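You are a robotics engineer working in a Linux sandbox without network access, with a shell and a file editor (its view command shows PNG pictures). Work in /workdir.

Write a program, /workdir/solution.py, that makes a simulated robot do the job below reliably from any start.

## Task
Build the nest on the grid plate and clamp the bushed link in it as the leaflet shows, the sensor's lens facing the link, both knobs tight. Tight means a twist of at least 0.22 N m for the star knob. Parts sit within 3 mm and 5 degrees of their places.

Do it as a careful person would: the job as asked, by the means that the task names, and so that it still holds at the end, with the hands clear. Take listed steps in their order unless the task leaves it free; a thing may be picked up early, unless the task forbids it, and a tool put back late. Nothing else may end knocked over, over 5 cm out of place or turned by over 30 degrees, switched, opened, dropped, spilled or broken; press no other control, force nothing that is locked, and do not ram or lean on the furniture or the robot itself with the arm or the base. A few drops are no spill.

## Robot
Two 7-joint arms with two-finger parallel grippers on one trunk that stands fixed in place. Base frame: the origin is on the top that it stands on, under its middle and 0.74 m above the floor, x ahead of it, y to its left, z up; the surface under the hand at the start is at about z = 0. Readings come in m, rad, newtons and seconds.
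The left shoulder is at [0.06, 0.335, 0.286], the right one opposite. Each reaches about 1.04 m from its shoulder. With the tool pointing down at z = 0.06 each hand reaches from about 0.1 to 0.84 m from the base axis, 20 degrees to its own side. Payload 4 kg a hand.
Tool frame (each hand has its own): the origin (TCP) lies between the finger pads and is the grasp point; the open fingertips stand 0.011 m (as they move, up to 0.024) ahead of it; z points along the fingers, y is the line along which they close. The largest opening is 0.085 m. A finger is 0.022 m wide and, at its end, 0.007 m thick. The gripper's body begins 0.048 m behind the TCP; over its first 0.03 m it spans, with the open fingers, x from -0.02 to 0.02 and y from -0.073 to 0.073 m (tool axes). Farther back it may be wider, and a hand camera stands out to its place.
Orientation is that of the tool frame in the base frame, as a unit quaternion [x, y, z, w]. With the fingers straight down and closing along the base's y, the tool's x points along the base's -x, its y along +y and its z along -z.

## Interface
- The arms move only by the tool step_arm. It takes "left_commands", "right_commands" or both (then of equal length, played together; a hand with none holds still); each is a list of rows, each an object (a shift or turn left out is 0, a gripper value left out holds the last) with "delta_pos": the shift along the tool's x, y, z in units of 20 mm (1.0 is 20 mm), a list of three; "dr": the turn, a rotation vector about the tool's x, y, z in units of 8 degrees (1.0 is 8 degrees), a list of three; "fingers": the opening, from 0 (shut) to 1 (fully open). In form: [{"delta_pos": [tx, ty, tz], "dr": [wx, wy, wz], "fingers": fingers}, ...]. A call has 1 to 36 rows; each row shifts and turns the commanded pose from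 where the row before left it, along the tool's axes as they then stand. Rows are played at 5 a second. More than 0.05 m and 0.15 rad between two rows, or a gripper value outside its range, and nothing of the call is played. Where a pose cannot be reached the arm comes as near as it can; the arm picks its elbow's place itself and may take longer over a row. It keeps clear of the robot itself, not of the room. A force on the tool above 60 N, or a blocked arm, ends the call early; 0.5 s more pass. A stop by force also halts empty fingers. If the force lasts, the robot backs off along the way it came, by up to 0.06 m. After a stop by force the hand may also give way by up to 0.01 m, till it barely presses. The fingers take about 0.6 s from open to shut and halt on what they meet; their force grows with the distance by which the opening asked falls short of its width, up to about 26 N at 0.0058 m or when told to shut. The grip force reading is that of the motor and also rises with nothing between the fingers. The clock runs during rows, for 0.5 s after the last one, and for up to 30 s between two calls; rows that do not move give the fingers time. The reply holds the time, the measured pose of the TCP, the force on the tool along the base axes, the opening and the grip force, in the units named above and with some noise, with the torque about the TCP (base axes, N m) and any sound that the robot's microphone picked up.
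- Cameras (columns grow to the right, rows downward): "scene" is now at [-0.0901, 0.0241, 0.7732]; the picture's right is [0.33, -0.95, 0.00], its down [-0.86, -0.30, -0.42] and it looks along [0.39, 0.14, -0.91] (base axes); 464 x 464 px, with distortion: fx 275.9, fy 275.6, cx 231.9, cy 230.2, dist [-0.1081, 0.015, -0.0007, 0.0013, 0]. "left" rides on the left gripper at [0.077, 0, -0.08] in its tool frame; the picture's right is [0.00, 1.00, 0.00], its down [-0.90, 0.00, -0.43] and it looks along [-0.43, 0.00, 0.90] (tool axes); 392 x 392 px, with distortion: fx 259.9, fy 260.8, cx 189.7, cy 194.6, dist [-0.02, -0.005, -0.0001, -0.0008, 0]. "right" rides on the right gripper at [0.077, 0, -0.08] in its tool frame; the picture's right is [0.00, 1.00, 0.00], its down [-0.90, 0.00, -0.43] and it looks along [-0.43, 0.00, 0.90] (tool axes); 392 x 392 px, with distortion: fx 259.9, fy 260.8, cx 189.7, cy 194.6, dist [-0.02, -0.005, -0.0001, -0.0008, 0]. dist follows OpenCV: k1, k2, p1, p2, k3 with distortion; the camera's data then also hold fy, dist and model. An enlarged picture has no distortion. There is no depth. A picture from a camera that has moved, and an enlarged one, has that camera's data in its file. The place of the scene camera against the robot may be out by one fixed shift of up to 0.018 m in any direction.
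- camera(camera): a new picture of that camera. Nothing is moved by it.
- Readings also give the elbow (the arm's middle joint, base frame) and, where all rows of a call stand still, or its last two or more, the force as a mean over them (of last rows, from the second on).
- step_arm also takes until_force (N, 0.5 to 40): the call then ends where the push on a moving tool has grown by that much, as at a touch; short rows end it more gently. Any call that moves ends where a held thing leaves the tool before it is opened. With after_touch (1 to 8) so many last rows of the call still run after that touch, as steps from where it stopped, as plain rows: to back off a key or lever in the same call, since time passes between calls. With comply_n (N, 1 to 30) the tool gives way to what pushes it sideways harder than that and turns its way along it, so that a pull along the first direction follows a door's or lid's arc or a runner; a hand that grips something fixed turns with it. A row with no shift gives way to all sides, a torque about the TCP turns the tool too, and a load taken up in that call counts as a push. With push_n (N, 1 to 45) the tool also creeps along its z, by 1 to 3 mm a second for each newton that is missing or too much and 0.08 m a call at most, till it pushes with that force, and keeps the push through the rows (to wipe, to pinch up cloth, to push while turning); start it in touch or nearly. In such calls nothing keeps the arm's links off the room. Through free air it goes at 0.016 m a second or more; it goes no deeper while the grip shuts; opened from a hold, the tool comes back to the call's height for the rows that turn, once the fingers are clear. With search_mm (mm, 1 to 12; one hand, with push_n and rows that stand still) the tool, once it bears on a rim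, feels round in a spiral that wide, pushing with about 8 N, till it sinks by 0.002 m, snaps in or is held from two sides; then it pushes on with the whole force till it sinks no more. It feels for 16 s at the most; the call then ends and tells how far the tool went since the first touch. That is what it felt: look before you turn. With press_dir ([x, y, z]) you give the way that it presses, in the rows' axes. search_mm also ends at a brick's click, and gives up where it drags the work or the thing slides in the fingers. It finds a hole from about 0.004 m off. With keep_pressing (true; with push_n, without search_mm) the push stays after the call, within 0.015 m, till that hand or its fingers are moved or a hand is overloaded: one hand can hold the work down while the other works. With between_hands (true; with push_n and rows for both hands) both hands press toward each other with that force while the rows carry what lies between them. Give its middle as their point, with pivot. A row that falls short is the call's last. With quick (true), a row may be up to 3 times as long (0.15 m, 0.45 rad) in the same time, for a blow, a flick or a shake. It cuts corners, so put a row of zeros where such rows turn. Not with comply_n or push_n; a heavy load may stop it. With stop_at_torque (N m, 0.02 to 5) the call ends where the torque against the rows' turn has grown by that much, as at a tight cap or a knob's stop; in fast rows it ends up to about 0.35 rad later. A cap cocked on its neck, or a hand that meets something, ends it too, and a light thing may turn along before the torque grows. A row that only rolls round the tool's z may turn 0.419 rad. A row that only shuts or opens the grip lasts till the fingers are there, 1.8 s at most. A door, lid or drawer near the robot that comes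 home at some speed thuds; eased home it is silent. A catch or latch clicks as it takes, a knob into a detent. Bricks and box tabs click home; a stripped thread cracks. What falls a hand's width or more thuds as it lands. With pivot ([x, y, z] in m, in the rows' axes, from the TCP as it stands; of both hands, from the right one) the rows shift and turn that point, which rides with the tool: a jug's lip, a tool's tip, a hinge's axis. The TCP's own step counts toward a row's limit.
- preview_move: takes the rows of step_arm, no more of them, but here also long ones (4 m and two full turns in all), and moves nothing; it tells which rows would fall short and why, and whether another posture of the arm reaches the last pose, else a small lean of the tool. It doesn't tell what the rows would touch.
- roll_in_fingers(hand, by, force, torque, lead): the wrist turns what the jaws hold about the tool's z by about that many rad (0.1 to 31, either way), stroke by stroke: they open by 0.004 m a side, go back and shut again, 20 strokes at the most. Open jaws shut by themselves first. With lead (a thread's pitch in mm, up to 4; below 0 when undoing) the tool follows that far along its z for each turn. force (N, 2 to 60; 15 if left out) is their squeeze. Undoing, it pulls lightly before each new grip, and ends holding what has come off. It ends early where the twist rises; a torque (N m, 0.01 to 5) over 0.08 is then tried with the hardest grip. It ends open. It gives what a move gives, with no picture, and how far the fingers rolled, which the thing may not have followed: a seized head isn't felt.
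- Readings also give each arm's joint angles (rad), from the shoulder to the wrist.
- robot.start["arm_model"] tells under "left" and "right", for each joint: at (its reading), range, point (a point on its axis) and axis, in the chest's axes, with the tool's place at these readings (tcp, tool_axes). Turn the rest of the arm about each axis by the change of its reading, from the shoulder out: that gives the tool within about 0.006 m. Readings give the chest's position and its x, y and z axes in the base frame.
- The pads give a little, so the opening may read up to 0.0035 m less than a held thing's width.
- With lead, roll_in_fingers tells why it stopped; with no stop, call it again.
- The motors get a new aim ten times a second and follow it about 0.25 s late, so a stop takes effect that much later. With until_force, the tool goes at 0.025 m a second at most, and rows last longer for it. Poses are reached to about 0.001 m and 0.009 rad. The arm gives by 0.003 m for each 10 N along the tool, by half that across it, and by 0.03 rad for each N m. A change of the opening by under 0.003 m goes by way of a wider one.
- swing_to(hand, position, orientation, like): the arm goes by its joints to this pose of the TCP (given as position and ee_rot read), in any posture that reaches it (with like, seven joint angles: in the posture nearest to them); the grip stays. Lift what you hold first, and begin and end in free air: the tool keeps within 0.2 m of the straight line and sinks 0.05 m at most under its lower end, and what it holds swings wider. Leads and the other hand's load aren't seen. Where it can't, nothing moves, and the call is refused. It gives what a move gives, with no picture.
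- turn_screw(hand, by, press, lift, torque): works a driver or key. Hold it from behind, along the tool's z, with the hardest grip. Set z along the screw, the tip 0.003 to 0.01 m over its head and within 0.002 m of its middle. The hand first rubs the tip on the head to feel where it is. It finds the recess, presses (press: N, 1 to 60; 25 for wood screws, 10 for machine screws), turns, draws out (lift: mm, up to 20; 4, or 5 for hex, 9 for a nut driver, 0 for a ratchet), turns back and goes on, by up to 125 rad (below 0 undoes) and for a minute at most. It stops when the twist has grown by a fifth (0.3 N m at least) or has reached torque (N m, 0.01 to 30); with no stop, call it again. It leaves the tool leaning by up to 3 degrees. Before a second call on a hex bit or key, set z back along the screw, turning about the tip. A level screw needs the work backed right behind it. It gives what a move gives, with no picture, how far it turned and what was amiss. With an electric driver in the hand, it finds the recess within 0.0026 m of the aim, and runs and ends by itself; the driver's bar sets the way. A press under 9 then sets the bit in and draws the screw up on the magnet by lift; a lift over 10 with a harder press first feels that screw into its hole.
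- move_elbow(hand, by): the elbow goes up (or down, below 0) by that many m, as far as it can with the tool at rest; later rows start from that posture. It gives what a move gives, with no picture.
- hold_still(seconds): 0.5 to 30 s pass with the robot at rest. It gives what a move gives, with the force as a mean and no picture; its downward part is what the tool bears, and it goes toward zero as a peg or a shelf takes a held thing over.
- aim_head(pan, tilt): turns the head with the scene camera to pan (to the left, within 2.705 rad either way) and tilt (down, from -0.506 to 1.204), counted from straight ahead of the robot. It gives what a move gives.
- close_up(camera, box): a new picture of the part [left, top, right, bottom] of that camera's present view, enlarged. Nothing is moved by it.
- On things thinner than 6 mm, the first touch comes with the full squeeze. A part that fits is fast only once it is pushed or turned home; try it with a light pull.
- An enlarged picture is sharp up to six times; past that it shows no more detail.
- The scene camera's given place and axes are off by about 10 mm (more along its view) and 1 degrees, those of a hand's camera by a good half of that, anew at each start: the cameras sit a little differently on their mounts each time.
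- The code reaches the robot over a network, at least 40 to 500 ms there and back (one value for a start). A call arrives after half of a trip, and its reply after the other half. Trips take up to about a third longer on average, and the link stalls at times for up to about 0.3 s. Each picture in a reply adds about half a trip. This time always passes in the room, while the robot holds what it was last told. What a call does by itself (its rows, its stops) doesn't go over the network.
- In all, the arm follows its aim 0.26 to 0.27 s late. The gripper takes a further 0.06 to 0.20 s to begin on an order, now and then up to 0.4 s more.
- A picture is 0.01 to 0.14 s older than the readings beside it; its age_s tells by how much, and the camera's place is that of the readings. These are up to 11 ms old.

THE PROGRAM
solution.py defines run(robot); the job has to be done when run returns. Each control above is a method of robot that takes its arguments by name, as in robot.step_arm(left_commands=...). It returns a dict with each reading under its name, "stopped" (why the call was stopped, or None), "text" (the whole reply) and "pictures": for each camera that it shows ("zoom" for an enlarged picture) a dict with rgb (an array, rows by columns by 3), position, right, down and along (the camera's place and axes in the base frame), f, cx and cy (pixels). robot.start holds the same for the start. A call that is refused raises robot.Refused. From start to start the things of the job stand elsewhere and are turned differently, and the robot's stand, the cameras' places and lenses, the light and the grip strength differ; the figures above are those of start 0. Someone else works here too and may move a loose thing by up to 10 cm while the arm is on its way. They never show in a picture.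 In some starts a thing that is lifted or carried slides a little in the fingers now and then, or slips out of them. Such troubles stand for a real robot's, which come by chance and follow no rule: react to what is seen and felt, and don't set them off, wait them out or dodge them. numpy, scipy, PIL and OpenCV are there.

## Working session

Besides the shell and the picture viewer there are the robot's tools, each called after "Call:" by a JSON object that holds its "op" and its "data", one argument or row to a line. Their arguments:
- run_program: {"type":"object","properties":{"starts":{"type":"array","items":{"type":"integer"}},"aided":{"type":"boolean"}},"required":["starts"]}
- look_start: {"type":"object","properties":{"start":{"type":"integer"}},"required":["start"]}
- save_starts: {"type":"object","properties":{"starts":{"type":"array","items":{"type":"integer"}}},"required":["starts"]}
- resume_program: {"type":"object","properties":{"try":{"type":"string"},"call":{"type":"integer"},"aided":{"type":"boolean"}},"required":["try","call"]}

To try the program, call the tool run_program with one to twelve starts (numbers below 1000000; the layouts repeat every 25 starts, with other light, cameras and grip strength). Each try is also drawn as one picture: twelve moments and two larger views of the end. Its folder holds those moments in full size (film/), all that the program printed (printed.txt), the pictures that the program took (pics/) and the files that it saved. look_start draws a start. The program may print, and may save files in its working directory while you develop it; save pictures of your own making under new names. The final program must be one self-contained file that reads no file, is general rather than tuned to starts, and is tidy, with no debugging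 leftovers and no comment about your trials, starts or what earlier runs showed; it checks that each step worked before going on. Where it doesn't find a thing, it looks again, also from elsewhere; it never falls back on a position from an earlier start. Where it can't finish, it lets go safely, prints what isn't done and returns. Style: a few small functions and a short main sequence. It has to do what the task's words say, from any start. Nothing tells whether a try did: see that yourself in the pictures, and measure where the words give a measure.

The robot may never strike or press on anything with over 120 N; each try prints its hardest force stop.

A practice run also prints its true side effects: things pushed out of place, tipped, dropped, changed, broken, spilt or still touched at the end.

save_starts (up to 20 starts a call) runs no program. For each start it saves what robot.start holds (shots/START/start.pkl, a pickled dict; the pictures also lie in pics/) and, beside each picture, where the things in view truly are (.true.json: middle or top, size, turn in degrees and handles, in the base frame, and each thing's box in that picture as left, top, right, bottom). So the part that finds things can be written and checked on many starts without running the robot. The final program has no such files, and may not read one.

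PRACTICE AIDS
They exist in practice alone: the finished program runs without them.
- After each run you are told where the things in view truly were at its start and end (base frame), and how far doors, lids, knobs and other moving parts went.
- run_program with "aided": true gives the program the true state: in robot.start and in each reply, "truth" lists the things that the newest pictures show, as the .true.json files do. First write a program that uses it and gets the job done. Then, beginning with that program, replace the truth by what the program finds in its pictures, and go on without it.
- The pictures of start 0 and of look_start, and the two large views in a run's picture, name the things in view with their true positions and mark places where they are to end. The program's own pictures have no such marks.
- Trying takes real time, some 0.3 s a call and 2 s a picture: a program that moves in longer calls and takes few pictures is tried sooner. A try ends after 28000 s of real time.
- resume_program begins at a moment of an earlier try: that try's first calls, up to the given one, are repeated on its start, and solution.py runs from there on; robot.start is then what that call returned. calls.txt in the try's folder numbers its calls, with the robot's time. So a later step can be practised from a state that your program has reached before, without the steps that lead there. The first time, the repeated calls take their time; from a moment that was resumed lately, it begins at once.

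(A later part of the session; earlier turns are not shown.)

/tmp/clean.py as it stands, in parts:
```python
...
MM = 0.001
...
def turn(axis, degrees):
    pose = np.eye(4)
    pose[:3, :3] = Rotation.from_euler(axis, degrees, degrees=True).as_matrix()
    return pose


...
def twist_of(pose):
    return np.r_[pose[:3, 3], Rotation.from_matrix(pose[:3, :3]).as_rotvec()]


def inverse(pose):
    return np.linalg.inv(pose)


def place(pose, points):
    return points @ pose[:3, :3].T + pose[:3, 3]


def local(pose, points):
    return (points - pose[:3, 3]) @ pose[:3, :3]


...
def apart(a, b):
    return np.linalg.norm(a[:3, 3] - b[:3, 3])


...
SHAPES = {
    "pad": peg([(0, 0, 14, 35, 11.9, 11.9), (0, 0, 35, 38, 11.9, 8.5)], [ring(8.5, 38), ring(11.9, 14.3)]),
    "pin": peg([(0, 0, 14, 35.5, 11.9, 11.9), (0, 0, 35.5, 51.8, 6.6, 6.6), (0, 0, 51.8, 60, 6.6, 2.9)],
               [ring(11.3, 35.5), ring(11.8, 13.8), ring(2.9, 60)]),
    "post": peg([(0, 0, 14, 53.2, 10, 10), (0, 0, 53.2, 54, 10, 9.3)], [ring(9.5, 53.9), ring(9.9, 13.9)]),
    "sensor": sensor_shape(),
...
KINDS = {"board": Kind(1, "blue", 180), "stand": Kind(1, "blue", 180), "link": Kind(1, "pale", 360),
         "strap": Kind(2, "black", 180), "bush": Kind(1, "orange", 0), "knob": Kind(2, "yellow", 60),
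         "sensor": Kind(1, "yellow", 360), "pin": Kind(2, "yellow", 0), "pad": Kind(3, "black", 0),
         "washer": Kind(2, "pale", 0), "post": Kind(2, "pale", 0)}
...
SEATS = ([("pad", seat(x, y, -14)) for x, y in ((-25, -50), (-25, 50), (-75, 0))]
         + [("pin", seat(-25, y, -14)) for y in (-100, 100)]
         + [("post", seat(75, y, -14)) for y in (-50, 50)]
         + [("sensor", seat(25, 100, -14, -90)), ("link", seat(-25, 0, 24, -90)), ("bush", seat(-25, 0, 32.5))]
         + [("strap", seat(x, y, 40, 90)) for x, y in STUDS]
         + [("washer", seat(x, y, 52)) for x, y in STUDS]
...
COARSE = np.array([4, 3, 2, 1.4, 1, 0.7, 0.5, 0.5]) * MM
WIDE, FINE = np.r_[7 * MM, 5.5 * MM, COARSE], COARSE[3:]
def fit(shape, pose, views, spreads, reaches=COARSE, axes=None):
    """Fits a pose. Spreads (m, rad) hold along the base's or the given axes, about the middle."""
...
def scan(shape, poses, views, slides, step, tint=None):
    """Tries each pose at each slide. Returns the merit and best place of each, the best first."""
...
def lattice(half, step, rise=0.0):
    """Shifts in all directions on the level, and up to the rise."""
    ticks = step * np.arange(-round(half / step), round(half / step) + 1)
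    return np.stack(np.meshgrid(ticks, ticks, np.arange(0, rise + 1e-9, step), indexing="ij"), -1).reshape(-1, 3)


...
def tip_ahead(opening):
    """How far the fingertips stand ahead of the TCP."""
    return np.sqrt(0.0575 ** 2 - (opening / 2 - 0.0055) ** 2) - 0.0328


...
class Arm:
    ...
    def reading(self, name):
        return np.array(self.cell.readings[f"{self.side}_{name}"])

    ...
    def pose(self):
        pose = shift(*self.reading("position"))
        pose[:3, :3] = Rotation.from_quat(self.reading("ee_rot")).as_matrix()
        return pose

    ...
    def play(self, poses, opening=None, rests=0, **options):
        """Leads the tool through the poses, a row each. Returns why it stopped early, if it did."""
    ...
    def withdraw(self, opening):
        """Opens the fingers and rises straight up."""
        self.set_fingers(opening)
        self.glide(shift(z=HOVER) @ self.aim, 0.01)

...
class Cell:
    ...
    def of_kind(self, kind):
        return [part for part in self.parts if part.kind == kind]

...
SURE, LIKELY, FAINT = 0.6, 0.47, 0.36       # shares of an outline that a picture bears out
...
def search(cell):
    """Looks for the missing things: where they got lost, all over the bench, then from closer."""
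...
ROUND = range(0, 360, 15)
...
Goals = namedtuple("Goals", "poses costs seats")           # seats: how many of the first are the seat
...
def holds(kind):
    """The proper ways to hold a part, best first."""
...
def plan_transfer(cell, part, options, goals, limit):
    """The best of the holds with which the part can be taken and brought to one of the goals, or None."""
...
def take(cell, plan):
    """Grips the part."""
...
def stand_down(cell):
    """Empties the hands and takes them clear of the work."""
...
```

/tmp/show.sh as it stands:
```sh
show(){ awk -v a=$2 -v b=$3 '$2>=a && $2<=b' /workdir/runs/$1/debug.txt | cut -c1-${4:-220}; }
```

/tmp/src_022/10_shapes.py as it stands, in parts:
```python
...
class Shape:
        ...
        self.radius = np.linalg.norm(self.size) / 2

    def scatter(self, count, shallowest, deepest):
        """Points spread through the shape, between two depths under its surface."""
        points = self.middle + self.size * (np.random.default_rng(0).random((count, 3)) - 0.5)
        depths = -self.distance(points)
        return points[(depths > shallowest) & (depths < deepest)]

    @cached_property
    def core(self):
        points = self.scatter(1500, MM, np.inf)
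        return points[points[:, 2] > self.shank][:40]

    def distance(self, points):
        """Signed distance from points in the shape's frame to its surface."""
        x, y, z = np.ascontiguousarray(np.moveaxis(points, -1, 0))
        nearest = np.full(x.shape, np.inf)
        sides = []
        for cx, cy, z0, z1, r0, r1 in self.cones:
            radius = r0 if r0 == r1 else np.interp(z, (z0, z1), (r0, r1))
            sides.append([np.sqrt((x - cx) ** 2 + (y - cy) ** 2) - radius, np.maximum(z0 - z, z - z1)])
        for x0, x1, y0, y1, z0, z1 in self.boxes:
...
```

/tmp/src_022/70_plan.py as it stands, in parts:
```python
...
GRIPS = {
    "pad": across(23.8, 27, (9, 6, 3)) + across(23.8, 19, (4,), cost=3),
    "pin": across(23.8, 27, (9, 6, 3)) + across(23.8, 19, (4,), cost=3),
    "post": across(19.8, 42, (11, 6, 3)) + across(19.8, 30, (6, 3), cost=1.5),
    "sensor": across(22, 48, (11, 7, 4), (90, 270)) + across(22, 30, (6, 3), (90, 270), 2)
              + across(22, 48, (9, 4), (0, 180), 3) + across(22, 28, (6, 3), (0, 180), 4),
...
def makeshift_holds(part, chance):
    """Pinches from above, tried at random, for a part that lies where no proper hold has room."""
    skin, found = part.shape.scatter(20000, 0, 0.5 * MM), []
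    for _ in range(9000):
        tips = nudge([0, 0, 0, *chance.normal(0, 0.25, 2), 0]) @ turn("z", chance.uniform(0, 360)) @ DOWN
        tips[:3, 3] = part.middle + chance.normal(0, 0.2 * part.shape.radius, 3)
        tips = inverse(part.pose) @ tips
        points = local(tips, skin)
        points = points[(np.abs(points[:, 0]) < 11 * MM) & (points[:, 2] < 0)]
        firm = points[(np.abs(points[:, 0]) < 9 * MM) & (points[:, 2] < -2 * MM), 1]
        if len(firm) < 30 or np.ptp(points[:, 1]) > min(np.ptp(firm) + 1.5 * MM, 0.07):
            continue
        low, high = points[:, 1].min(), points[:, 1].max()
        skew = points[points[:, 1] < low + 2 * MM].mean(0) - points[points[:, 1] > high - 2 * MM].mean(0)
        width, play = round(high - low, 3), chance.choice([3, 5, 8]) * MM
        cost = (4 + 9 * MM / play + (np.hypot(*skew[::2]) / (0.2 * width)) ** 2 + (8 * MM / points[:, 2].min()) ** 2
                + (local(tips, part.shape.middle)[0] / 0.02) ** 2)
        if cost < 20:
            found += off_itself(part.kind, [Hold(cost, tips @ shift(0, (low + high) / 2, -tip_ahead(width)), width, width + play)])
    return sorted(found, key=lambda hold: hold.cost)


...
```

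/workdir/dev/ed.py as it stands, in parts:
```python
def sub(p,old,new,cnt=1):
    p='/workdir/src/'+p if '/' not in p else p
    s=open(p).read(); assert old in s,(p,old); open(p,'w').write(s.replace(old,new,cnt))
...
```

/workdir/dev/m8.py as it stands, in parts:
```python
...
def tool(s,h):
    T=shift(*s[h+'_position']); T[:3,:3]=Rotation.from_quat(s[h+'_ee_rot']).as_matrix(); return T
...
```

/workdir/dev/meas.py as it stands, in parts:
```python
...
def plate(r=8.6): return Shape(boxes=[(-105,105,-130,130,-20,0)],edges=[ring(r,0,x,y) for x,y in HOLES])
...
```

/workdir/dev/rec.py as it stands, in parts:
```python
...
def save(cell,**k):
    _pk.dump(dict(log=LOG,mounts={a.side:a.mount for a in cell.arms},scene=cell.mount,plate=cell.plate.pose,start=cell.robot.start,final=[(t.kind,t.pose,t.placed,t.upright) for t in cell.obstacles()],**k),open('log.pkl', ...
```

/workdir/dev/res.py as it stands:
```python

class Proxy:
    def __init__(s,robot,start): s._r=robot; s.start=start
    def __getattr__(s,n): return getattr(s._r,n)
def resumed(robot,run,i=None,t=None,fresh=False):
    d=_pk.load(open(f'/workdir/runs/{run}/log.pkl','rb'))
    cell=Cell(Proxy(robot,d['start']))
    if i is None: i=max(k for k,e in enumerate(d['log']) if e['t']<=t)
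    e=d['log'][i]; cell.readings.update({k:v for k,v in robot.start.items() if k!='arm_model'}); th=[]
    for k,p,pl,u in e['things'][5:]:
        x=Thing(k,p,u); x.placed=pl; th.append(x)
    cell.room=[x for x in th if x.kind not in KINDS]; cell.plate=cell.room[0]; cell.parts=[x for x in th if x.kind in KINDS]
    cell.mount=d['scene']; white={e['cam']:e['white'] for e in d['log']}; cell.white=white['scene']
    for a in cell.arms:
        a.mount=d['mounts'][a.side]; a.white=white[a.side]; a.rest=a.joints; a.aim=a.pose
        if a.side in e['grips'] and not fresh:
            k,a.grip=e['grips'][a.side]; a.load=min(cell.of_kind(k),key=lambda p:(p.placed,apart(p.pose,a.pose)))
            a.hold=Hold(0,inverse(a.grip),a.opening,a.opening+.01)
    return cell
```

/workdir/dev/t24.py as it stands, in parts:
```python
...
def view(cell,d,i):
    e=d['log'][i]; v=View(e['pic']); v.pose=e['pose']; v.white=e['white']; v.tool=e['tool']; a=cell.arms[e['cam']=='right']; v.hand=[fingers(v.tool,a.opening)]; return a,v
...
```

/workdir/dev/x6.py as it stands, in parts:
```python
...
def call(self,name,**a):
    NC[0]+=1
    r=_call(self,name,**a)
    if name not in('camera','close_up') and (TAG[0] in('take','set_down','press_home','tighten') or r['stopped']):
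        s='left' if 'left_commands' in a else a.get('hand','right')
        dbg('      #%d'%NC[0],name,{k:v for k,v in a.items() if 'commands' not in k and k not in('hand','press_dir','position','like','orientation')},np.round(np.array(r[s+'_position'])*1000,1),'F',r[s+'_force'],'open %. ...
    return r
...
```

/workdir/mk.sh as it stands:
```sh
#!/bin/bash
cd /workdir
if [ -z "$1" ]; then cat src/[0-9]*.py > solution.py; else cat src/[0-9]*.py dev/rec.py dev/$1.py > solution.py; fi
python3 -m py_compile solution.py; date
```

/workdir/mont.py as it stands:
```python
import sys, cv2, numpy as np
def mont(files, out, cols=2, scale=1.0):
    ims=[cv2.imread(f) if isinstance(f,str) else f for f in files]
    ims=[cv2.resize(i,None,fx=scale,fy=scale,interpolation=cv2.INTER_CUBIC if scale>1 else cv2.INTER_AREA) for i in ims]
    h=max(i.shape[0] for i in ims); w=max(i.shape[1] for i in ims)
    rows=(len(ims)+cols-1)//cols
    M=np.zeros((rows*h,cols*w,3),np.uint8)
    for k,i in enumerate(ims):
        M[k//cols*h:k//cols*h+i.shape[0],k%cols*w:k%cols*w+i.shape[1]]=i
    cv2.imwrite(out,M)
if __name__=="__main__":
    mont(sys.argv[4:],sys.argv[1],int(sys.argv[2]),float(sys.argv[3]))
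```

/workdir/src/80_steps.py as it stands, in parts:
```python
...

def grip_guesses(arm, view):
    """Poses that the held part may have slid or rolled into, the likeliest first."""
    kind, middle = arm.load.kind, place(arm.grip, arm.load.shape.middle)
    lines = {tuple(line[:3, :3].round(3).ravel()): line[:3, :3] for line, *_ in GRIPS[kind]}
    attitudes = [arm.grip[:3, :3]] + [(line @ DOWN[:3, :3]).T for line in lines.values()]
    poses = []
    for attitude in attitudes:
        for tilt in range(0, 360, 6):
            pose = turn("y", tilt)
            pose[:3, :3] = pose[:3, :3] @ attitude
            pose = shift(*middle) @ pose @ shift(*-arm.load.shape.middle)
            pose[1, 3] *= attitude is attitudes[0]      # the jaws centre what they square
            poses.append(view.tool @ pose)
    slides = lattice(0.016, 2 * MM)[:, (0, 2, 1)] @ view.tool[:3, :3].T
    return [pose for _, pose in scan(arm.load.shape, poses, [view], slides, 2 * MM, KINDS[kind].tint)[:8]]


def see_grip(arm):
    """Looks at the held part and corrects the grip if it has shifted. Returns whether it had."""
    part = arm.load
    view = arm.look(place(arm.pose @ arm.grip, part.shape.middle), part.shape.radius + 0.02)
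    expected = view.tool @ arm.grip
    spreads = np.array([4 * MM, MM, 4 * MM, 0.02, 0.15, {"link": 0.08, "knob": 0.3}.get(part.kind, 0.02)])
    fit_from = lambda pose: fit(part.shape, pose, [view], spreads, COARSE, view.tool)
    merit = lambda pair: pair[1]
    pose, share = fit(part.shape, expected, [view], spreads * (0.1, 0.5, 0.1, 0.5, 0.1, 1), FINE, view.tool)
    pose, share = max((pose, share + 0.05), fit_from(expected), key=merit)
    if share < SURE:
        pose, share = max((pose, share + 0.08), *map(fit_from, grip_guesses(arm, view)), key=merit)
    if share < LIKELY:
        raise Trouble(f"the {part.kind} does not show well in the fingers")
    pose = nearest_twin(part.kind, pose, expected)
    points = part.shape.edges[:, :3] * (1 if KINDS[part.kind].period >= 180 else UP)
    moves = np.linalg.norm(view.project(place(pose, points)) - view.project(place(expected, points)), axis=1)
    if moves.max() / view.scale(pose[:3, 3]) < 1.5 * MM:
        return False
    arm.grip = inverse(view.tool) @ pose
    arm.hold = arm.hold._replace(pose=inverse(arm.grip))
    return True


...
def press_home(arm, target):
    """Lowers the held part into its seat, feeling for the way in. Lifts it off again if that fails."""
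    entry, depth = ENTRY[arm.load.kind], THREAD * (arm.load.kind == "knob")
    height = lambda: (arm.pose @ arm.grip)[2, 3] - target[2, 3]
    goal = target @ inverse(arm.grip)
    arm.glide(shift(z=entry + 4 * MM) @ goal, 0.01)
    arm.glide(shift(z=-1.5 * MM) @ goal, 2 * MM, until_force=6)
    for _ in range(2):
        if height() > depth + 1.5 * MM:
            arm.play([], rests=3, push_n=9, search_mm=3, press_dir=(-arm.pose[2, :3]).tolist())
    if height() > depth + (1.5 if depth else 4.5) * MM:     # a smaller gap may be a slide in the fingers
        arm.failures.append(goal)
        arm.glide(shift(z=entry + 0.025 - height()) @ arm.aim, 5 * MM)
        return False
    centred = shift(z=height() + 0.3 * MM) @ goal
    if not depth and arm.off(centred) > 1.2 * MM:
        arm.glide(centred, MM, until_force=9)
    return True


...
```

```bash
cd /workdir; tail -3 runs/024_start45/calls.txt; cat dev/x6.py dev/res.py > dev/x12.py; cat >> dev/x12.py <<'E'

def knobs(r):
    return [(t.get('name'),np.round(t.get('middle'),4).tolist(),t.get('turn',t.get('turned'))) for t in r.get('truth',[]) if 'knob' in str(t.get('name'))]
def run(robot):
    cell=resumed(robot,'024_start45',i=-1,fresh=True)
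    for p,(k,s) in zip(sorted(cell.of_kind('knob'),key=lambda p:-p.pose[1,3]),SEATS[-2:]): p.placed=True
    for part in sorted(cell.of_kind('knob'),key=lambda p:-p.pose[1,3]):
        seat=part.pose.copy(); part.placed=False; part.upright=False
        plan=plan_transfer(cell,part,holds('knob'),Goals(np.array([seat@turn('z',a) for a in ROUND]),np.zeros(24),24),50)
        take(cell,plan); arm=plan.arm; arm.load=None
        base=arm.aim.copy(); p0=arm.pose.copy()
        r=cell.call('camera',camera='scene'); 
        if 'truth' in r and part.pose[1,3]>0.2: print(str([t for t in r['truth'] if 'knob' in str(t)])[:600])
        for sign in (1,-1):
            for a in range(0,14):
                arm.play([base@turn('z',sign*a*0.5)],rests=3)
                tq=arm.reading('torque')[2]
                print('knob y %.2f asked %5.1f tool %5.2f torque %.2f'%(seat[1,3],sign*a*.5,np.degrees(twist_of(inverse(p0)@arm.pose)[5]),tq))
                if abs(tq)>0.3: break
            arm.play([base],rests=3)
            if sign>0: print(knobs(cell.call('camera',camera='scene')))
        arm.withdraw(0.05); part.placed=True; part.pose=seat
    stand_down(cell)
E
./mk.sh x12
```

```text
427 1239.7 s close_up
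428 1243.4 s swing_to
429 1246.5 s swing_to
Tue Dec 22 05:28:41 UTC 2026
```

Call:
{"op": "resume_program", "data": {
  "try": "024_start45",
  "call": 429,
  "aided": true
}}

```text
start 45: the program crashed; ended at 1099 s after 26 calls; force stops 0; side effects: star knob is still touched; picture: runs/025_start45/film.png
truly, at the start (base frame, m): rest pad middle [0.478, 0.336, 0.019], turned 130.0 degrees; rest pad middle [0.153, 0.312, 0.019], turned 10.0 degrees; rest pad middle [0.502, 0.467, 0.019], turned 146.0 degrees; locating pin middle [0.517, 0.555, 0.03], turned -131.0 degrees; locating pin middle [0.177, 0.255, 0.03], turned 153.0 degrees; heel post middle [0.52, 0.602, 0.027], turned 54.0 degrees; heel post middle [0.471, 0.243, 0.027], turned 103.0 degrees; alloy link middle [0.181, -0.161, 0.017], turned -22.0 degrees; clamp strap middle [0.403, -0.088, 0.006], turned -4.0 degrees; thick washer middle [0.43, 0.579, 0.011], turned -64.0 degrees; clamp strap middle [0.548, -0.146, 0.006], turned -172.0 degrees; thick washer middle [0.457, 0.525, 0.011], turned -64.0 degrees; star knob middle [0.476, 0.006, 0.011], turned -172.0 degrees; star knob middle [0.466, -0.127, 0.011], turned 175.0 degrees; washer stand middle [0.443, 0.552, 0.006], turned -64.0 degrees; blue parts board middle [0.325, 0.495, 0.011], turned -90.0 degrees
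truly, at the end (base frame, m): rest pad middle [0.305, 0.25, 0.037], turned 55.0 degrees; rest pad middle [0.255, 0.2, 0.037], turned -20.0 degrees; rest pad middle [0.305, 0.15, 0.037], turned 56.0 degrees; part sensor middle [0.355, 0.3, 0.048], turned -90.0 degrees; locating pin middle [0.305, 0.1, 0.048], turned 79.0 degrees; locating pin middle [0.305, 0.3, 0.048], turned -147.0 degrees; heel post middle [0.405, 0.15, 0.045], turned -6.0 degrees; heel post middle [0.405, 0.25, 0.045], turned 88.0 degrees; alloy link middle [0.181, -0.161, 0.017], turned -22.0 degrees; orange bush middle [0.335, 0.194, 0.049], turned 53.0 degrees; clamp strap middle [0.355, 0.251, 0.072], turned -91.0 degrees; thick washer middle [0.355, 0.25, 0.081], turned -68.0 degrees; clamp strap middle [0.355, 0.15, 0.073], turned -89.0 degrees; thick washer middle [0.355, 0.15, 0.082], turned -67.0 degrees; star knob middle [0.391, -0.026, 0.011], turned -169.0 degrees; star knob middle [0.355, 0.25, 0.101], turned 156.0 degrees
[{'name': 'star knob', 'centre': [0.391, -0.026, 0.011], 'size': [0.036, 0.036, 0.022], 'yaw': -169.0, 'tilt': 0, 'foot_top_z': [0.0, 0.022]}, {'name': 'star knob', 'centre': [0.355, 0.25, 0.101], 'size': [0.036, 0.036, 0.022], 'yaw': 151.0, 'tilt': 0, 'foot_top_z': [0.09, 0.112]}]
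knob y 0.25 asked   0.0 tool -0.00 torque -0.04
knob y 0.25 asked   0.5 tool  0.34 torque 0.01
knob y 0.25 asked   1.0 tool  0.92 torque -0.01
knob y 0.25 asked   1.5 tool  1.49 torque -0.11
knob y 0.25 asked   2.0 tool  2.18 torque -0.05
knob y 0.25 asked   2.5 tool  2.41 torque -0.14
knob y 0.25 asked   3.0 tool  3.32 torque -0.08
knob y 0.25 asked   3.5 tool  3.44 torque -0.14
knob y 0.25 asked   4.0 tool  4.13 torque -0.14
knob y 0.25 asked   4.5 tool  4.58 torque -0.23
knob y 0.25 asked   5.0 tool  4.81 torque -0.11
knob y 0.25 asked   5.5 tool  5.16 torque 0.11
knob y 0.25 asked   6.0 tool  5.50 torque 0.18
knob y 0.25 asked   6.5 tool  6.07 torque 0.25
Traceback (most recent call last):
  File "solution.py", line 2213, in run
    if sign>0: print(knobs(cell.call('camera',camera='scene')))
                     ~~~~~^^^^^^^^^^^^^^^^^^^^^^^^^^^^^^^^^^^^
  File "solution.py", line 2195, in knobs
    return [(t.get('name'),np.round(t.get('middle'),4).tolist(),t.get('turn',t.get('turned'))) for t in r.get('truth',[]) if 'knob' in str(t.get('name'))]
                           ~~~~~~~~^^^^^^^^^^^^^^^^^^^
TypeError: unsupported operand type(s) for *: 'NoneType' and 'float'
```

```bash
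cd /workdir; cat dev/x6.py > dev/x12.py; cat >> dev/x12.py <<'E'

def knob_yaw(arm,y):
    r=arm.cell.call('camera',camera=arm.side)
    return [(t['yaw'],t['centre'][2]) for t in r.get('truth',[]) if 'knob' in t['name'] and abs(t['centre'][1]-y)<.01]
_run2=run
def run(robot):
    _run2(robot); cell=CELL[0]
    for part,(k,s) in [(min(cell.of_kind('knob'),key=lambda p:apart(p.pose,cell.plate.pose@s)),(k,s)) for k,s in SEATS[-2:]]:
        seat=part.pose.copy(); part.placed=False; part.upright=False; y=seat[1,3]
        plan=plan_transfer(cell,part,holds('knob'),Goals(np.array([seat@turn('z',a) for a in ROUND]),np.zeros(24),24),50)
        take(cell,plan); arm=plan.arm; arm.load=None
        base=arm.aim.copy(); p0=arm.pose.copy()
        arm.play([base],rests=6); t0=arm.reading('torque')[2]
        for sign in (1,-1):
            out=[]
            for a in range(0,12):
                arm.play([base@turn('z',sign*a)],rests=4)
                tq=arm.reading('torque')[2]-t0
                out.append('%d:%.2f%s'%(sign*a,tq,knob_yaw(arm,y) if a%2==0 or abs(tq)>.27 else ''))
                if abs(tq)>0.27: break
            print('knob y %.2f'%y,' '.join(out))
            arm.play([base],rests=3)
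        arm.withdraw(0.05); part.placed=True; part.pose=seat
    stand_down(cell)
E
./mk.sh x12
```

```text
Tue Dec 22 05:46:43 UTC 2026
```

Call:
{"op": "run_program", "data": {
  "starts": [5,20],
  "aided": true
}}

```text
start 5: the program crashed; ended at 1377 s after 478 calls; force stops 0; side effects: none; picture: runs/026_start5/film.png
truly, at the start (base frame, m): rest pad middle [0.419, 0.577, 0.019], turned -169.0 degrees; rest pad middle [0.504, 0.447, 0.019], turned -82.0 degrees; part sensor middle [0.19, 0.347, 0.03], turned -79.0 degrees; locating pin middle [0.297, 0.58, 0.03], turned -172.0 degrees; heel post middle [0.37, 0.613, 0.027], turned 103.0 degrees; heel post middle [0.436, 0.414, 0.027], turned -100.0 degrees; alloy link middle [0.233, -0.262, 0.017], turned 89.0 degrees; orange bush middle [0.111, 0.199, 0.018], turned -84.0 degrees; clamp strap middle [0.311, -0.138, 0.006], turned 2.0 degrees; thick washer middle [0.372, 0.424, 0.011], turned -81.0 degrees; clamp strap middle [0.417, 0.257, 0.006], turned -1.0 degrees; thick washer middle [0.381, 0.365, 0.011], turned -81.0 degrees; star knob middle [0.484, -0.162, 0.011], turned 123.0 degrees; star knob middle [0.358, -0.296, 0.011], turned 172.0 degrees; leaflet middle [0.564, 0.15, 0.133], turned -90.0 degrees; washer stand middle [0.376, 0.395, 0.006], turned -81.0 degrees
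truly, at the end (base frame, m): rest pad middle [0.255, 0.1, 0.037], turned 161.0 degrees; part sensor middle [0.305, 0.25, 0.048], turned -90.0 degrees; locating pin middle [0.255, 0.25, 0.048], turned 113.0 degrees; locating pin middle [0.255, 0.05, 0.048], turned -40.0 degrees; heel post middle [0.355, 0.1, 0.045], turned -115.0 degrees; alloy link middle [0.234, 0.15, 0.073], turned -90.0 degrees; orange bush middle [0.255, 0.149, 0.081], turned -99.0 degrees; clamp strap middle [0.305, 0.2, 0.078], turned 90.0 degrees; thick washer middle [0.305, 0.1, 0.087], turned -67.0 degrees; clamp strap middle [0.305, 0.1, 0.078], turned -89.0 degrees; thick washer middle [0.305, 0.2, 0.087], turned -126.0 degrees; star knob middle [0.305, 0.2, 0.101], turned 166.0 degrees; star knob middle [0.305, 0.1, 0.101], turned -138.0 degrees; washer stand middle [0.376, 0.395, 0.006], turned -81.0 degrees; leaflet middle [0.564, 0.15, 0.133], turned -90.0 degrees; blue parts board middle [0.275, 0.445, 0.011], turned -90.0 degrees
283 Another go at the pad: the pad slipped out of the fingers
359 Another go at the pin: the pin cannot be put down as it is held
359 While freeing the left hand: the pin cannot be put down as it is held
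359 While freeing the left hand: the pin cannot be put down as it is held
359 While freeing the left hand: the pin cannot be put down as it is held
359 While freeing the left hand: the left arm found no way to [ 0.006 -0.165  0.053]
1367 The nest is built and both knobs are tight.
t 1366.8 real 1586 calls 473
Traceback (most recent call last):
  File "solution.py", line 2184, in run
    take(cell,plan); arm=plan.arm; arm.load=None
    ~~~~^^^^^^^^^^^
  File "solution.py", line 2135, in g
    try: r=f(*a,**k)
           ~^^^^^^^^
  File "solution.py", line 1820, in take
    raise Trouble(f"the {part.kind} needs another grip")
<run_path>.Trouble: the knob needs another grip

start 20: the program crashed; ended at 1232 s after 426 calls; force stops 0; side effects: none; picture: runs/026_start20/film.png
truly, at the start (base frame, m): rest pad middle [0.478, 0.336, 0.019], turned 130.0 degrees; rest pad middle [0.153, 0.312, 0.019], turned 10.0 degrees; rest pad middle [0.502, 0.467, 0.019], turned 146.0 degrees; locating pin middle [0.517, 0.555, 0.03], turned -131.0 degrees; locating pin middle [0.177, 0.255, 0.03], turned 153.0 degrees; heel post middle [0.52, 0.602, 0.027], turned 54.0 degrees; heel post middle [0.471, 0.243, 0.027], turned 103.0 degrees; alloy link middle [0.181, -0.161, 0.017], turned -22.0 degrees; clamp strap middle [0.403, -0.088, 0.006], turned -4.0 degrees; thick washer middle [0.43, 0.579, 0.011], turned -64.0 degrees; clamp strap middle [0.548, -0.146, 0.006], turned -172.0 degrees; thick washer middle [0.457, 0.525, 0.011], turned -64.0 degrees; star knob middle [0.476, 0.006, 0.011], turned -172.0 degrees; star knob middle [0.466, -0.127, 0.011], turned 175.0 degrees; washer stand middle [0.443, 0.552, 0.006], turned -64.0 degrees; blue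 parts board middle [0.325, 0.495, 0.011], turned -90.0 degrees
truly, at the end (base frame, m): rest pad middle [0.305, 0.15, 0.037], turned 116.0 degrees; part sensor middle [0.355, 0.3, 0.048], turned -90.0 degrees; locating pin middle [0.305, 0.1, 0.048], turned 95.0 degrees; locating pin middle [0.306, 0.299, 0.049], turned -129.0 degrees; heel post middle [0.405, 0.15, 0.045], turned -5.0 degrees; alloy link middle [0.286, 0.199, 0.073], turned -90.0 degrees; orange bush middle [0.307, 0.199, 0.081], turned 84.0 degrees; clamp strap middle [0.355, 0.25, 0.078], turned -90.0 degrees; thick washer middle [0.355, 0.25, 0.087], turned -49.0 degrees; clamp strap middle [0.355, 0.151, 0.078], turned -90.0 degrees; thick washer middle [0.355, 0.151, 0.087], turned -68.0 degrees; star knob middle [0.355, 0.25, 0.101], turned -165.0 degrees; star knob middle [0.355, 0.15, 0.101], turned -163.0 degrees; leaflet middle [0.614, 0.2, 0.133], turned -90.0 degrees; blue parts board middle [0.325, 0.495, 0.011], turned -90.0 degrees; washer stand middle [0.443, 0.552, 0.006], turned -64.0 degrees
1223 The nest is built and both knobs are tight.
t 1222.8 real 1405 calls 421
Traceback (most recent call last):
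  File "solution.py", line 2184, in run
    take(cell,plan); arm=plan.arm; arm.load=None
    ~~~~^^^^^^^^^^^
  File "solution.py", line 2135, in g
    try: r=f(*a,**k)
           ~^^^^^^^^
  File "solution.py", line 1820, in take
    raise Trouble(f"the {part.kind} needs another grip")
<run_path>.Trouble: the knob needs another grip
```

```bash
cd /workdir; . /tmp/show.sh; show 026_start5 325 430 170 | grep -v "swing_to"; echo; grep -n "press_home\|misfit  link\|misfit  bush" runs/026_start20/debug.txt | sed -n 17,24p | cut -c1-120
```

```text
  401   327  59 > misfit  pad[205.  150.2  36.9] l0 h-105  []
  401   327  59     refit 0.95 pad[205.5 149.4  37.4] l0 h-105 d [ 0.7 -0.6 -0.1] dh -0.0
  401   327  59 NOTE A pad is in its place.
  401   327  59 > next_plan  pin  0
  402   327  59 < next_plan plan pin[297.2 579.2  30. ] l0 h0 left cost 1.2 hold 0.0 slant 0 w24 open 34
  402   327  59 > take  plan pin[297.2 579.2  30. ] l0 h0 left cost 1.2 hold 0.0 slant 0 w24 open 34
  410   339  59   travel left [0.297 0.579 0.092] off 0.4 dt 12.0 
  410   339  59 > sight  left pin[297.2 579.2  30. ] l0 h0
  411   339  60 study left [] []
  413   339  61     refit 0.77 pin[296.9 579.8  30. ] l0 h0 d [-0.3  0.6  0. ] dh 0.0
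  414   342  61       #150 step_arm {} [296.4 579.4  72.3] F [-0.2, 0.5, -0.3] open 34.0 None
  415   344  61       #151 step_arm {'until_force': 5} [296.8 579.4  42.3] F [0.2, -0.2, 0.4] open 34.0 None
  416   345  61       #152 step_arm {} [296.9 579.5  42.4] F [-0.2, 0.8, -0.5] open 23.5 None
  418   348  61 > see_grip left
  420   348  62     inhand 0.26 [-0.  -0.2 -0.1] [0.1 0.3 0. ]
  420   348  62     inhand 0.61 [ 2.   0.9 -1.4] [ 1.2  2.7 -0. ]
  420   348  62 < see_grip True
  420   348  62 > bring left 
  431   359  62   travel left [0.256 0.052 0.099] off 2.5 dt 11.4 
  431   359  62 > see_grip left
  432   359  63     inhand 0.44 [-0.1 -0.2 -0. ] [-0.2 -0.1  0. ]
  432   359  63     inhand 0.42 [ 0.7 -0.2 -1.3] [ 0.6 -1.4 -0. ]
  433   359  63     inhand 0.49 [ 3.3 -0.1 -2.3] [0.2 1.6 0. ]
  433   359  63     inhand 0.48 [ 3.6 -0.3 -2.8] [-0.1 -1.9 -0. ]
  433   359  63     inhand 0.42 [ 1.6 -0.8 -3.1] [-0.1  0.1 -0. ]
  433   359  63     inhand 0.56 [-1.  -0.4 -1.4] [ 0.1 -2.5  0. ]
  434   359  63     inhand 0.62 [ 0.5 -0.2 -1.2] [-0.   3.9  0. ]
  434   359  63     inhand 0.47 [-2.4  0.2  1. ] [ 0.   0.3 -0. ]
  434   359  63     inhand 0.49 [ 1.6 -0.1 -0.9] [0.2 7.3 0. ]
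  434   359  63     inhand 0.51 [ 4.5 -0.2 -2.6] [-0.5  2.5 -0. ]
  434   359  63 < see_grip True
  434   359  63 NOTE Another go at the pin: the pin cannot be put down as it is held
  434   359  63 > unload  left
  435   359  63 > bring left 
  435   359  63 NOTE While freeing the left hand: the pin cannot be put down as it is held
  436   359  63 > bring left 
  436   359  63 NOTE While freeing the left hand: the pin cannot be put down as it is held
  437   359  63 > bring left 
  437   359  63 NOTE While freeing the left hand: the pin cannot be put down as it is held
  439   359  63 > bring left 
  455   359  63 NOTE While freeing the left hand: the left arm found no way to [ 0.006 -0.165  0.053]
  455   359  63 > set_down  left 
  475   384  63       #160 step_arm {'until_force': 3} [255.7  51.9 100.9] F [-0.5, -0.1, -1.2] open 13.1 stopped in row 2 (left hand): the force on the tool changed by a
  477   385  63       #161 step_arm {} [256.   51.4 101. ] F [0.3, 0.2, 0.1] open 33.6 None
  478   387  63       #162 step_arm {} [256.   50.8 150.8] F [0.0, 0.3, 0.1] open 33.6 None
  478   387  63 > inspect  pin[255.6  45.9  82.9] l160 h174
  480   388  63   travel left [0.255 0.044 0.209] off 0.7 dt 1.5 dq 0.03
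  486   397  64   travel left [0.28  0.07  0.204] off 0.5 dt 7.0 dq 0.04
  497   397  65   inspected []
  497   397  65 > search 
  503   409  65   travel left [0.283 0.058 0.221] off 0.2 dt 12.1 dq 0.06
  507   409  67 study left [] ['pin']
  507   409  67 > suspects  left []
  512   409  68 < suspects [0.78 pin[298.1 -51.7  11.7] l91 h-106]
  512   409  68 > inspect  pin[298.1 -51.7  11.7] l91 h-106
  514   415  68   travel left [ 0.299 -0.051  0.137] off 0.4 dt 6.2 dq 0.00
  521   423  69   travel left [ 0.282 -0.082  0.133] off 0.5 dt 7.6 dq 0.03
  533   423  70   inspected [pin[298.2 -50.8  11.5] l91 h-106]
  533   423  70 > next_plan  pin  1
  536   423  70 < next_plan plan pin[163.5 495.   30. ] l0 h0 left cost 3.0 hold 1.4 slant 20 w24 open 34
  536   423  70 > take  plan pin[163.5 495.   30. ] l0 h0 left cost 3.0 hold 1.4 slant 20 w24 open 34

335:  595   525  85 > press_home left 
338:  601   532  85 < press_home True
340:  604   535  86 > misfit  link[285.2 199.2  73.1] l0 h-90  []
370:  657   585  90 > press_home right 
375:  695   610  90 < press_home True
377:  700   613  91 > misfit  bush[306.  198.3  81.1] l0 h15  []
404:  730   642  95 > press_home right 
407:  736   649  95 < press_home True
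```

```bash
cd /workdir; OMP_NUM_THREADS=1 python3 - <<'E'
import pickle, numpy as np
from PIL import Image
L=pickle.load(open('runs/026_start5/log.pkl','rb'))['log']
ims=[]
for i in (60,61,62):
    e=L[i]; print(i,e['cam'],e['tag'],e['t'],e['rd']['left_opening'],e['rd']['left_finger_force'],e['rd']['left_force'],e['pic'].get('age_s'))
    ims.append(Image.fromarray(e['pic']['rgb']).resize((400,400)))
W=Image.new('RGB',(1200,400))
for i,m in enumerate(ims): W.paste(m,(i%3*400,i//3*400))
W.save('v/s5.png')
E
sed -n 150,163p runs/026_start5/calls.txt; . /tmp/show.sh; show 026_start20 525 615 170 | grep -v "swing_to" | grep "#\|refit\|inhand"
```

```text
60 left sight 338.7 0.034 0.0 [-0.2, 0.3, 0.8] 0.023
61 left see_grip 347.5 0.0131 20.9 [0.3, -0.1, -1.7] 0.019
62 left see_grip 358.9 0.0131 20.6 [-0.6, 1.2, 5.2] 0.027
150 341.6 s step_arm
151 343.9 s step_arm
152 345.3 s step_arm
153 347.5 s step_arm
154 347.7 s close_up
155 350.6 s swing_to
156 353.7 s swing_to
157 356.8 s swing_to
158 358.9 s swing_to
159 359.1 s close_up
160 383.5 s step_arm
161 384.6 s step_arm
162 386.8 s step_arm
163 388.3 s swing_to
  595   525  85     inhand 0.70 [-0.3  0.1  0.1] [ 0.  -0.1 -0.2]
  595   525  85     inhand 0.71 [-0.5  0.2  0.3] [-0.1 -0.2 -0.3]
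  597   528  85       #258 step_arm {} [307.  199.9 122.1] F [0.2, 0.0, -4.3] open 48.1 None
  601   532  85       #259 step_arm {'until_force': 6} [307.  199.2  96.9] F [-0.5, 0.0, -3.0] open 48.1 stopped in row 16 (left hand): the force on the tool changed by a
  627   554  86       #265 step_arm {} [ 114.6 -628.   222.8] F [-0.4, -0.8, 0.3] open 45.4 None
  644   572  88     refit 0.77 bush[168.8 416.3  17.2] l0 h0 d [-1.4  0.8  0. ] dh 0.0
  645   575  88       #272 step_arm {} [170.3 415.2  82.7] F [0.5, -0.2, 0.0] open 45.6 None
  646   577  88       #273 step_arm {'until_force': 5} [170.6 415.3  52.3] F [0.4, 0.1, -0.9] open 45.6 None
  649   579  88       #274 step_arm {} [170.7 415.3  52.1] F [0.1, 0.2, -0.2] open 34.7 None
  652   581  89     inhand 0.68 [0.1 0.  0.1] [-0.  -0.1  0. ]
  652   581  89     inhand 0.68 [0.1 0.  0.1] [ 0. -0. -0.]
  657   585  90     inhand 0.67 [0.1 0.  0. ] [ 0.  -0.1 -0. ]
  657   585  90     inhand 0.68 [ 0.2  0.  -0.1] [ 0.  -0.1 -0. ]
  659   587  90       #279 step_arm {} [305.5 199.3 145.7] F [-0.9, 0.5, -0.5] open 34.7 None
  662   589  90       #280 step_arm {'until_force': 6} [306.4 199.3 140.5] F [0.1, 0.0, 0.0] open 34.7 stopped in row 6 (right hand): the force on the tool changed by as 
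  693   608  90       #281 step_arm {'push_n': 9, 'search_mm': 3} [308.3 197.3 116. ] F [-0.7, 4.4, 6.3] open 34.7 None
  695   610  90       #282 step_arm {'until_force': 9} [307.9 197.2 115.9] F [0.4, 1.1, 6.5] open 34.7 None
  700   613  91     refit 0.81 bush[305.6 198.5  80.8] l0 h15 d [ 0.7 -1.3 -0.9] dh 0.0
  701   615  91       #286 step_arm {} [306.  195.7 161.2] F [-0.5, -0.4, -0.7] open 33.9 None
```

View /workdir/v/s5.png

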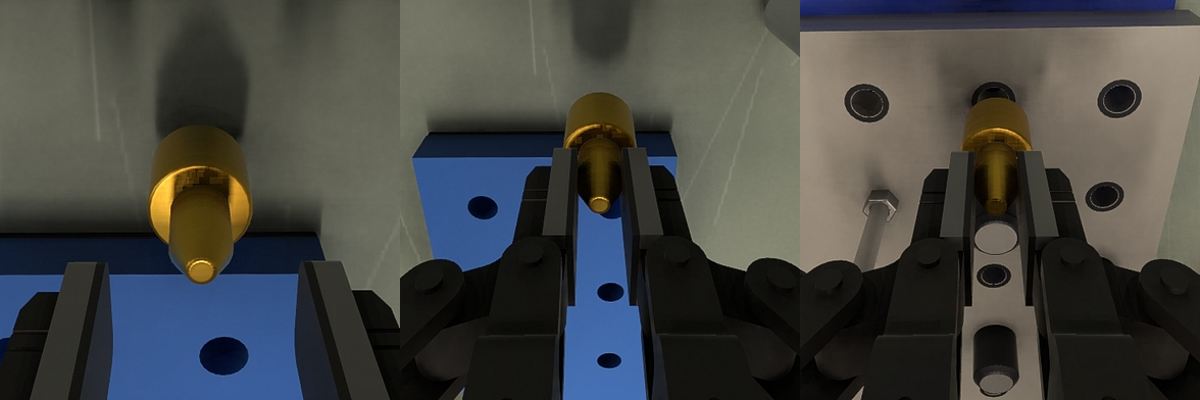

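```bash
cd /workdir; cat dev/load.py; python3 - <<'E'
import glob,re,collections
rows=[]
for f in sorted(glob.glob('runs/0[12][0-9]_*/debug.txt')):
    if int(f[5:8])<15: continue
    kind=None; L=open(f).read().splitlines()
    for i,l in enumerate(L):
        m=re.search(r'> take  plan (\w+)\[',l)
        if m: kind=m.group(1)
        if '> press_home' in l:
            seq=[]
            for k in L[i+1:i+8]:
                if '< press_home' in k: res=k.split()[-1]; break
                m=re.match(r'\s*\d+\s+(\d+).*step_arm (\{.*\}) \[(.*?)\] F \[(.*?)\] open \S+ (.*)',k)
                if m: seq.append((int(m.group(1)),m.group(2),[float(x) for x in m.group(3).split()],m.group(4),m.group(5)))
            rows.append((f[5:17],kind,seq,res))
c=collections.Counter((k,any('search' in s[1] for s in q)) for _,k,q,_ in rows); print(sorted(c.items()))
out=collections.defaultdict(list)
for f,k,q,res in rows:
    for j,s in enumerate(q):
        if 'search' in s[1] and 'search' not in q[j-1][1]:
            a=q[j-1][2]; out[k].append('%.0f/%ds%s/%.1f'%(a[2]-s[2][2],s[0]-q[j-1][0],'' if 'sank' in s[4] else 'N',((q[-1][2][0]-q[0][2][0])**2+(q[-1][2][1]-q[0][2][1])**2)**.5))
for k,v in out.items(): print(k,' '.join(v))
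E
```

```text
import glob,pickle,sys,json,time
sys.path.insert(0,'/workdir')
from mont import mont
for f in sorted(glob.glob('/workdir/src/[0-8]*.py')): exec(compile(open(f).read(),f,'exec'))
np.set_printoptions(suppress=True,linewidth=170,precision=3)
class Fake:
    def __init__(s,n): s.start=pickle.load(open(f'/workdir/shots/{n}/start.pkl','rb'))
def draw(v,items,k=2,im=None):
    if im is None: im=cv2.resize(v.rgb[...,::-1].astype(np.uint8),None,fx=k,fy=k,interpolation=cv2.INTER_CUBIC)
    for shape,pose in items:
        _,px,_=seen_outline(v,shape,pose)
        for u in px: cv2.circle(im,tuple(np.round((u+.5)*k-.5).astype(int)),1 if k>1.5 else 0,(255,0,255),-1)
    return imTraceback (most recent call last):
  File "<stdin>", line 15, in <module>
NameError: name 'res' is not defined. Did you mean: 're'?
```

```bash
cd /workdir; cat > dev/st1.py <<'E'
import glob,re,collections,sys
rows=[]
for f in sorted(glob.glob('runs/0[0-9][0-9]_*/debug.txt')):
    if int(f[5:8])<int(sys.argv[1]): continue
    kind=None; L=open(f).read().splitlines()
    for i,l in enumerate(L):
        m=re.search(r'> take  plan (\w+)\[',l)
        if m: kind=m.group(1)
        if '> press_home' in l:
            seq=[]; res=None
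            for k in L[i+1:i+9]:
                if '< press_home' in k: res=k.split()[-1]; break
                m=re.match(r'\s*\d+\s+(\d+).*step_arm (\{.*\}) \[(.*?)\] F \[(.*?)\] open \S+ (.*)',k)
                if m: seq.append((int(m.group(1)),m.group(2),[float(x) for x in m.group(3).split()],m.group(4),m.group(5)))
            rows.append((f[5:17],kind,seq,res))
c=collections.Counter((k,any('search' in s[1] for s in q)) for _,k,q,_ in rows if k); print(sorted(c.items()))
out=collections.defaultdict(list)
for f,k,q,res in rows:
    for j,s in enumerate(q):
        if 'search' in s[1] and 'search' not in q[j-1][1]:
            a=q[j-1][2]; out[k].append('%.0f/%ds%s/%.1f'%(a[2]-s[2][2],s[0]-q[j-1][0],'' if 'sank' in s[4] else 'N',((q[-1][2][0]-q[0][2][0])**2+(q[-1][2][1]-q[0][2][1])**2)**.5))
for k,v in out.items(): print(k,' '.join(v))
E
python3 dev/st1.py 16
```

```text
[(('bush', False), 32), (('bush', True), 8), (('knob', False), 75), (('knob', True), 3), (('link', False), 37), (('link', True), 1), (('pad', False), 110), (('pad', True), 10), (('pin', False), 69), (('pin', True), 8), (('post', False), 72), (('post', True), 4), (('sensor', False), 34), (('sensor', True), 5), (('strap', False), 52), (('strap', True), 26), (('washer', False), 42), (('washer', True), 38)]
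pin 13/7s/1.5 13/3s/0.3 -0/16s/6.5 13/3s/0.6 11/10s/1.5 13/7s/1.4 11/9s/1.9 14/4s/1.7
strap 18/19sN/0.4 18/6s/0.8 18/18sN/1.3 18/5s/1.3 18/8s/1.3 18/19sN/0.4 8/5s/0.9 18/4s/0.4 18/6s/1.6 18/6s/1.3 18/9s/0.3 18/9s/1.3 27/5s/1.6 18/5s/1.6 18/6s/0.9 18/7s/1.2 18/6s/1.8 26/6s/0.8 17/8s/0.9 18/4s/1.7 -0/7s/1.6 1/17sN/0.4 18/4s/1.3 18/5s/0.6 18/3s/1.7 18/4s/1.4
washer 6/6s/1.1 8/4s/1.4 6/5s/0.4 6/4s/1.5 6/4s/0.8 6/4s/1.6 7/8s/1.2 6/6s/1.1 7/6s/1.2 6/3s/0.5 6/3s/0.6 8/7s/0.5 8/18sN/0.5 6/3s/0.6 6/3s/1.1 9/11s/1.6 9/10s/0.9 8/11s/1.3 6/3s/1.3 6/6s/1.8 6/5s/0.4 6/18sN/1.1 6/7s/1.0 6/7s/1.2 7/9s/0.8 6/4s/2.3 7/2s/0.6 6/5s/1.1 15/5s/1.3 6/3s/1.5 7/7s/1.5 6/5s/0.4 6/3s/0.2 6/3s/0.1 6/7s/0.8 6/3s/0.4 7/9s/0.7 7/8s/1.1
pad 12/3s/0.9 13/4s/1.3 12/8s/1.4 1/17sN/3.7 13/6s/1.0 12/10s/4.9 0/8s/0.6 0/8s/1.7 0/6s/0.6 12/7s/1.5
bush 25/20sN/2.0 24/19sN/2.3 26/7s/0.8 25/18sN/2.3 24/19sN/1.3 24/19sN/3.4 25/9s/1.4 24/19sN/3.2
sensor 12/8s/0.9 14/19sN/1.3 13/2s/0.9 13/19sN/0.8 12/18sN/0.9
post 12/18sN/0.4 13/4s/0.9 13/4s/0.5 0/8s/0.9
knob 1/8s/1.5 1/17sN/0.7 0/6s/1.5
link 1/17sN/1.2
```

```bash
cd /workdir; cp -r src /tmp/src_024; python3 - <<'E'
exec(open('/workdir/dev/ed.py').read())
sub('src/80_steps.py','''    for _ in range(2):
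        if height() > depth + 1.5 * MM:
            arm.play([], rests=3, push_n=9, search_mm=3, press_dir=(-arm.pose[2, :3]).tolist())
''','''    for feeling in ({}, {"search_mm": 3}, {"search_mm": 3}):
        if height() > depth + 1.5 * MM:
            arm.play([], rests=3, push_n=9, press_dir=(-arm.pose[2, :3]).tolist(), **feeling)
''')
sub('src/80_steps.py','''def grip_guesses(arm, view):''','''def pinched(arm, grip):
    """Whether the part, held so, is about as wide between the pads as they stand apart."""
    x, y, z = place(grip, arm.load.shape.skin).T
    spans = [y[(np.abs(x) < 11 * MM + margin) & (z < tip_ahead(arm.opening) + margin)] for margin in (-3 * MM, 3 * MM)]
    least, most = (np.ptp(span) if len(span) else 0 for span in spans)
    return least - 6 * MM < arm.opening < most + 3 * MM


def grip_guesses(arm, view):''')
sub('src/80_steps.py','''    slides = lattice(0.016, 2 * MM)[:, (0, 2, 1)] @ view.tool[:3, :3].T
    return [pose for _, pose in scan(arm.load.shape, poses, [view], slides, 2 * MM, KINDS[kind].tint)[:8]]
''','''    slides = lattice(0.026, 2 * MM)[:, (0, 2, 1)] @ view.tool[:3, :3].T
    found = scan(arm.load.shape, poses, [view], slides, 2 * MM, KINDS[kind].tint)
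    return [pose for _, pose in found if pinched(arm, inverse(view.tool) @ pose)][:8]
''')
sub('src/80_steps.py','''    fit_from = lambda pose: fit(part.shape, pose, [view], spreads, COARSE, view.tool)
    merit = lambda pair: pair[1]
    pose, share = fit(part.shape, expected, [view], spreads * (0.1, 0.5, 0.1, 0.5, 0.1, 1), FINE, view.tool)
    pose, share = max((pose, share + 0.05), fit_from(expected), key=merit)
    if share < SURE:
        pose, share = max((pose, share + 0.08), *map(fit_from, grip_guesses(arm, view)), key=merit)
''','''    merit = lambda pair: pair[1]

    def fit_from(start, spreads=spreads, reaches=COARSE):
        pose, share = fit(part.shape, start, [view], spreads, reaches, view.tool)
        return pose, share * pinched(arm, inverse(view.tool) @ pose)

    pose, share = fit_from(expected, spreads * (0.1, 0.5, 0.1, 0.5, 0.1, 1), FINE)
    pose, share = max((pose, share + 0.05), fit_from(expected), key=merit)
    if share < SURE:
        pose, share = max([(pose, share + 0.08), *map(fit_from, grip_guesses(arm, view))], key=merit)
''')
sub('src/10_shapes.py','''    @cached_property
    def core(self):''','''    @cached_property
    def skin(self):
        return self.scatter(20000, 0, 0.5 * MM)

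    @cached_property
    def core(self):''')
sub('src/70_plan.py','''    skin, found = part.shape.scatter(20000, 0, 0.5 * MM), []
''','''    found = []
''')
sub('src/70_plan.py','local(tips, skin)','local(tips, part.shape.skin)')
E
cat > dev/t27.py <<'E'
exec(open('dev/load.py').read()); exec(open('dev/lw.py').read())
import collections
print({k:len(SHAPES[k].skin) for k in GRIPS})
st=collections.defaultdict(list)
for f in sorted(glob.glob('runs/0[12][0-9]_*/log.pkl')):
    run=f.split('/')[1]
    if int(run[:3])<15 or run[:3] in('018','019','021','025'): continue
    L=pickle.load(open(f,'rb'))['log']
    for i,e in enumerate(L):
        if e['tag']!='see_grip': continue
        k,g=e['grips'][e['cam']]; o=e['rd'][e['cam']+'_opening']
        x,y,z=place(g,SHAPES[k].skin).T
        spans=[y[(np.abs(x)<11*MM+m)&(z<tip_ahead(o)+m)] for m in(-3*MM,3*MM)]
        a,b=(np.ptp(s) if len(s) else 0 for s in spans)
        st[k].append(((a-o)/MM,(o-b)/MM))
        if not a-6*MM<o<b+3*MM or a-o>4*MM: print(run,i,k,'open %.1f least %.1f most %.1f'%(o/MM,a/MM,b/MM))
for k,v in st.items(): print(k,len(v),np.percentile(v,[50,95,100],axis=0).T.round(1).tolist())
E
OMP_NUM_THREADS=1 python3 dev/t27.py
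```

```text
{'pad': 1779, 'pin': 1259, 'post': 1864, 'sensor': 1961, 'link': 387, 'bush': 1424, 'strap': 2593, 'washer': 3551, 'knob': 3555}
015_start5 58 pin open 12.1 least 23.7 most 23.7
026_start5 61 pin open 13.1 least 23.7 most 23.7
026_start5 62 pin open 13.1 least 23.9 most 23.9
pad 289 [[-0.1, 0.3, 0.7], [0.1, 0.4, 0.6]]
pin 195 [[0.1, 0.4, 11.6], [-0.1, 0.3, 0.6]]
post 182 [[0.0, 0.4, 0.7], [-0.1, 0.3, 0.4]]
sensor 94 [[-0.4, -0.1, -0.0], [0.4, 0.7, 0.8]]
link 91 [[-2.4, -1.4, 1.0], [-177.2, 1.4, 1.6]]
bush 99 [[0.6, 1.0, 1.2], [-0.9, -0.6, -0.4]]
strap 183 [[-0.2, -0.0, 0.1], [0.2, 0.5, 0.5]]
washer 177 [[0.2, 2.0, 2.1], [-0.3, 0.2, 0.4]]
knob 183 [[0.2, 0.9, 2.1], [-0.2, 1.0, 1.2]]
```

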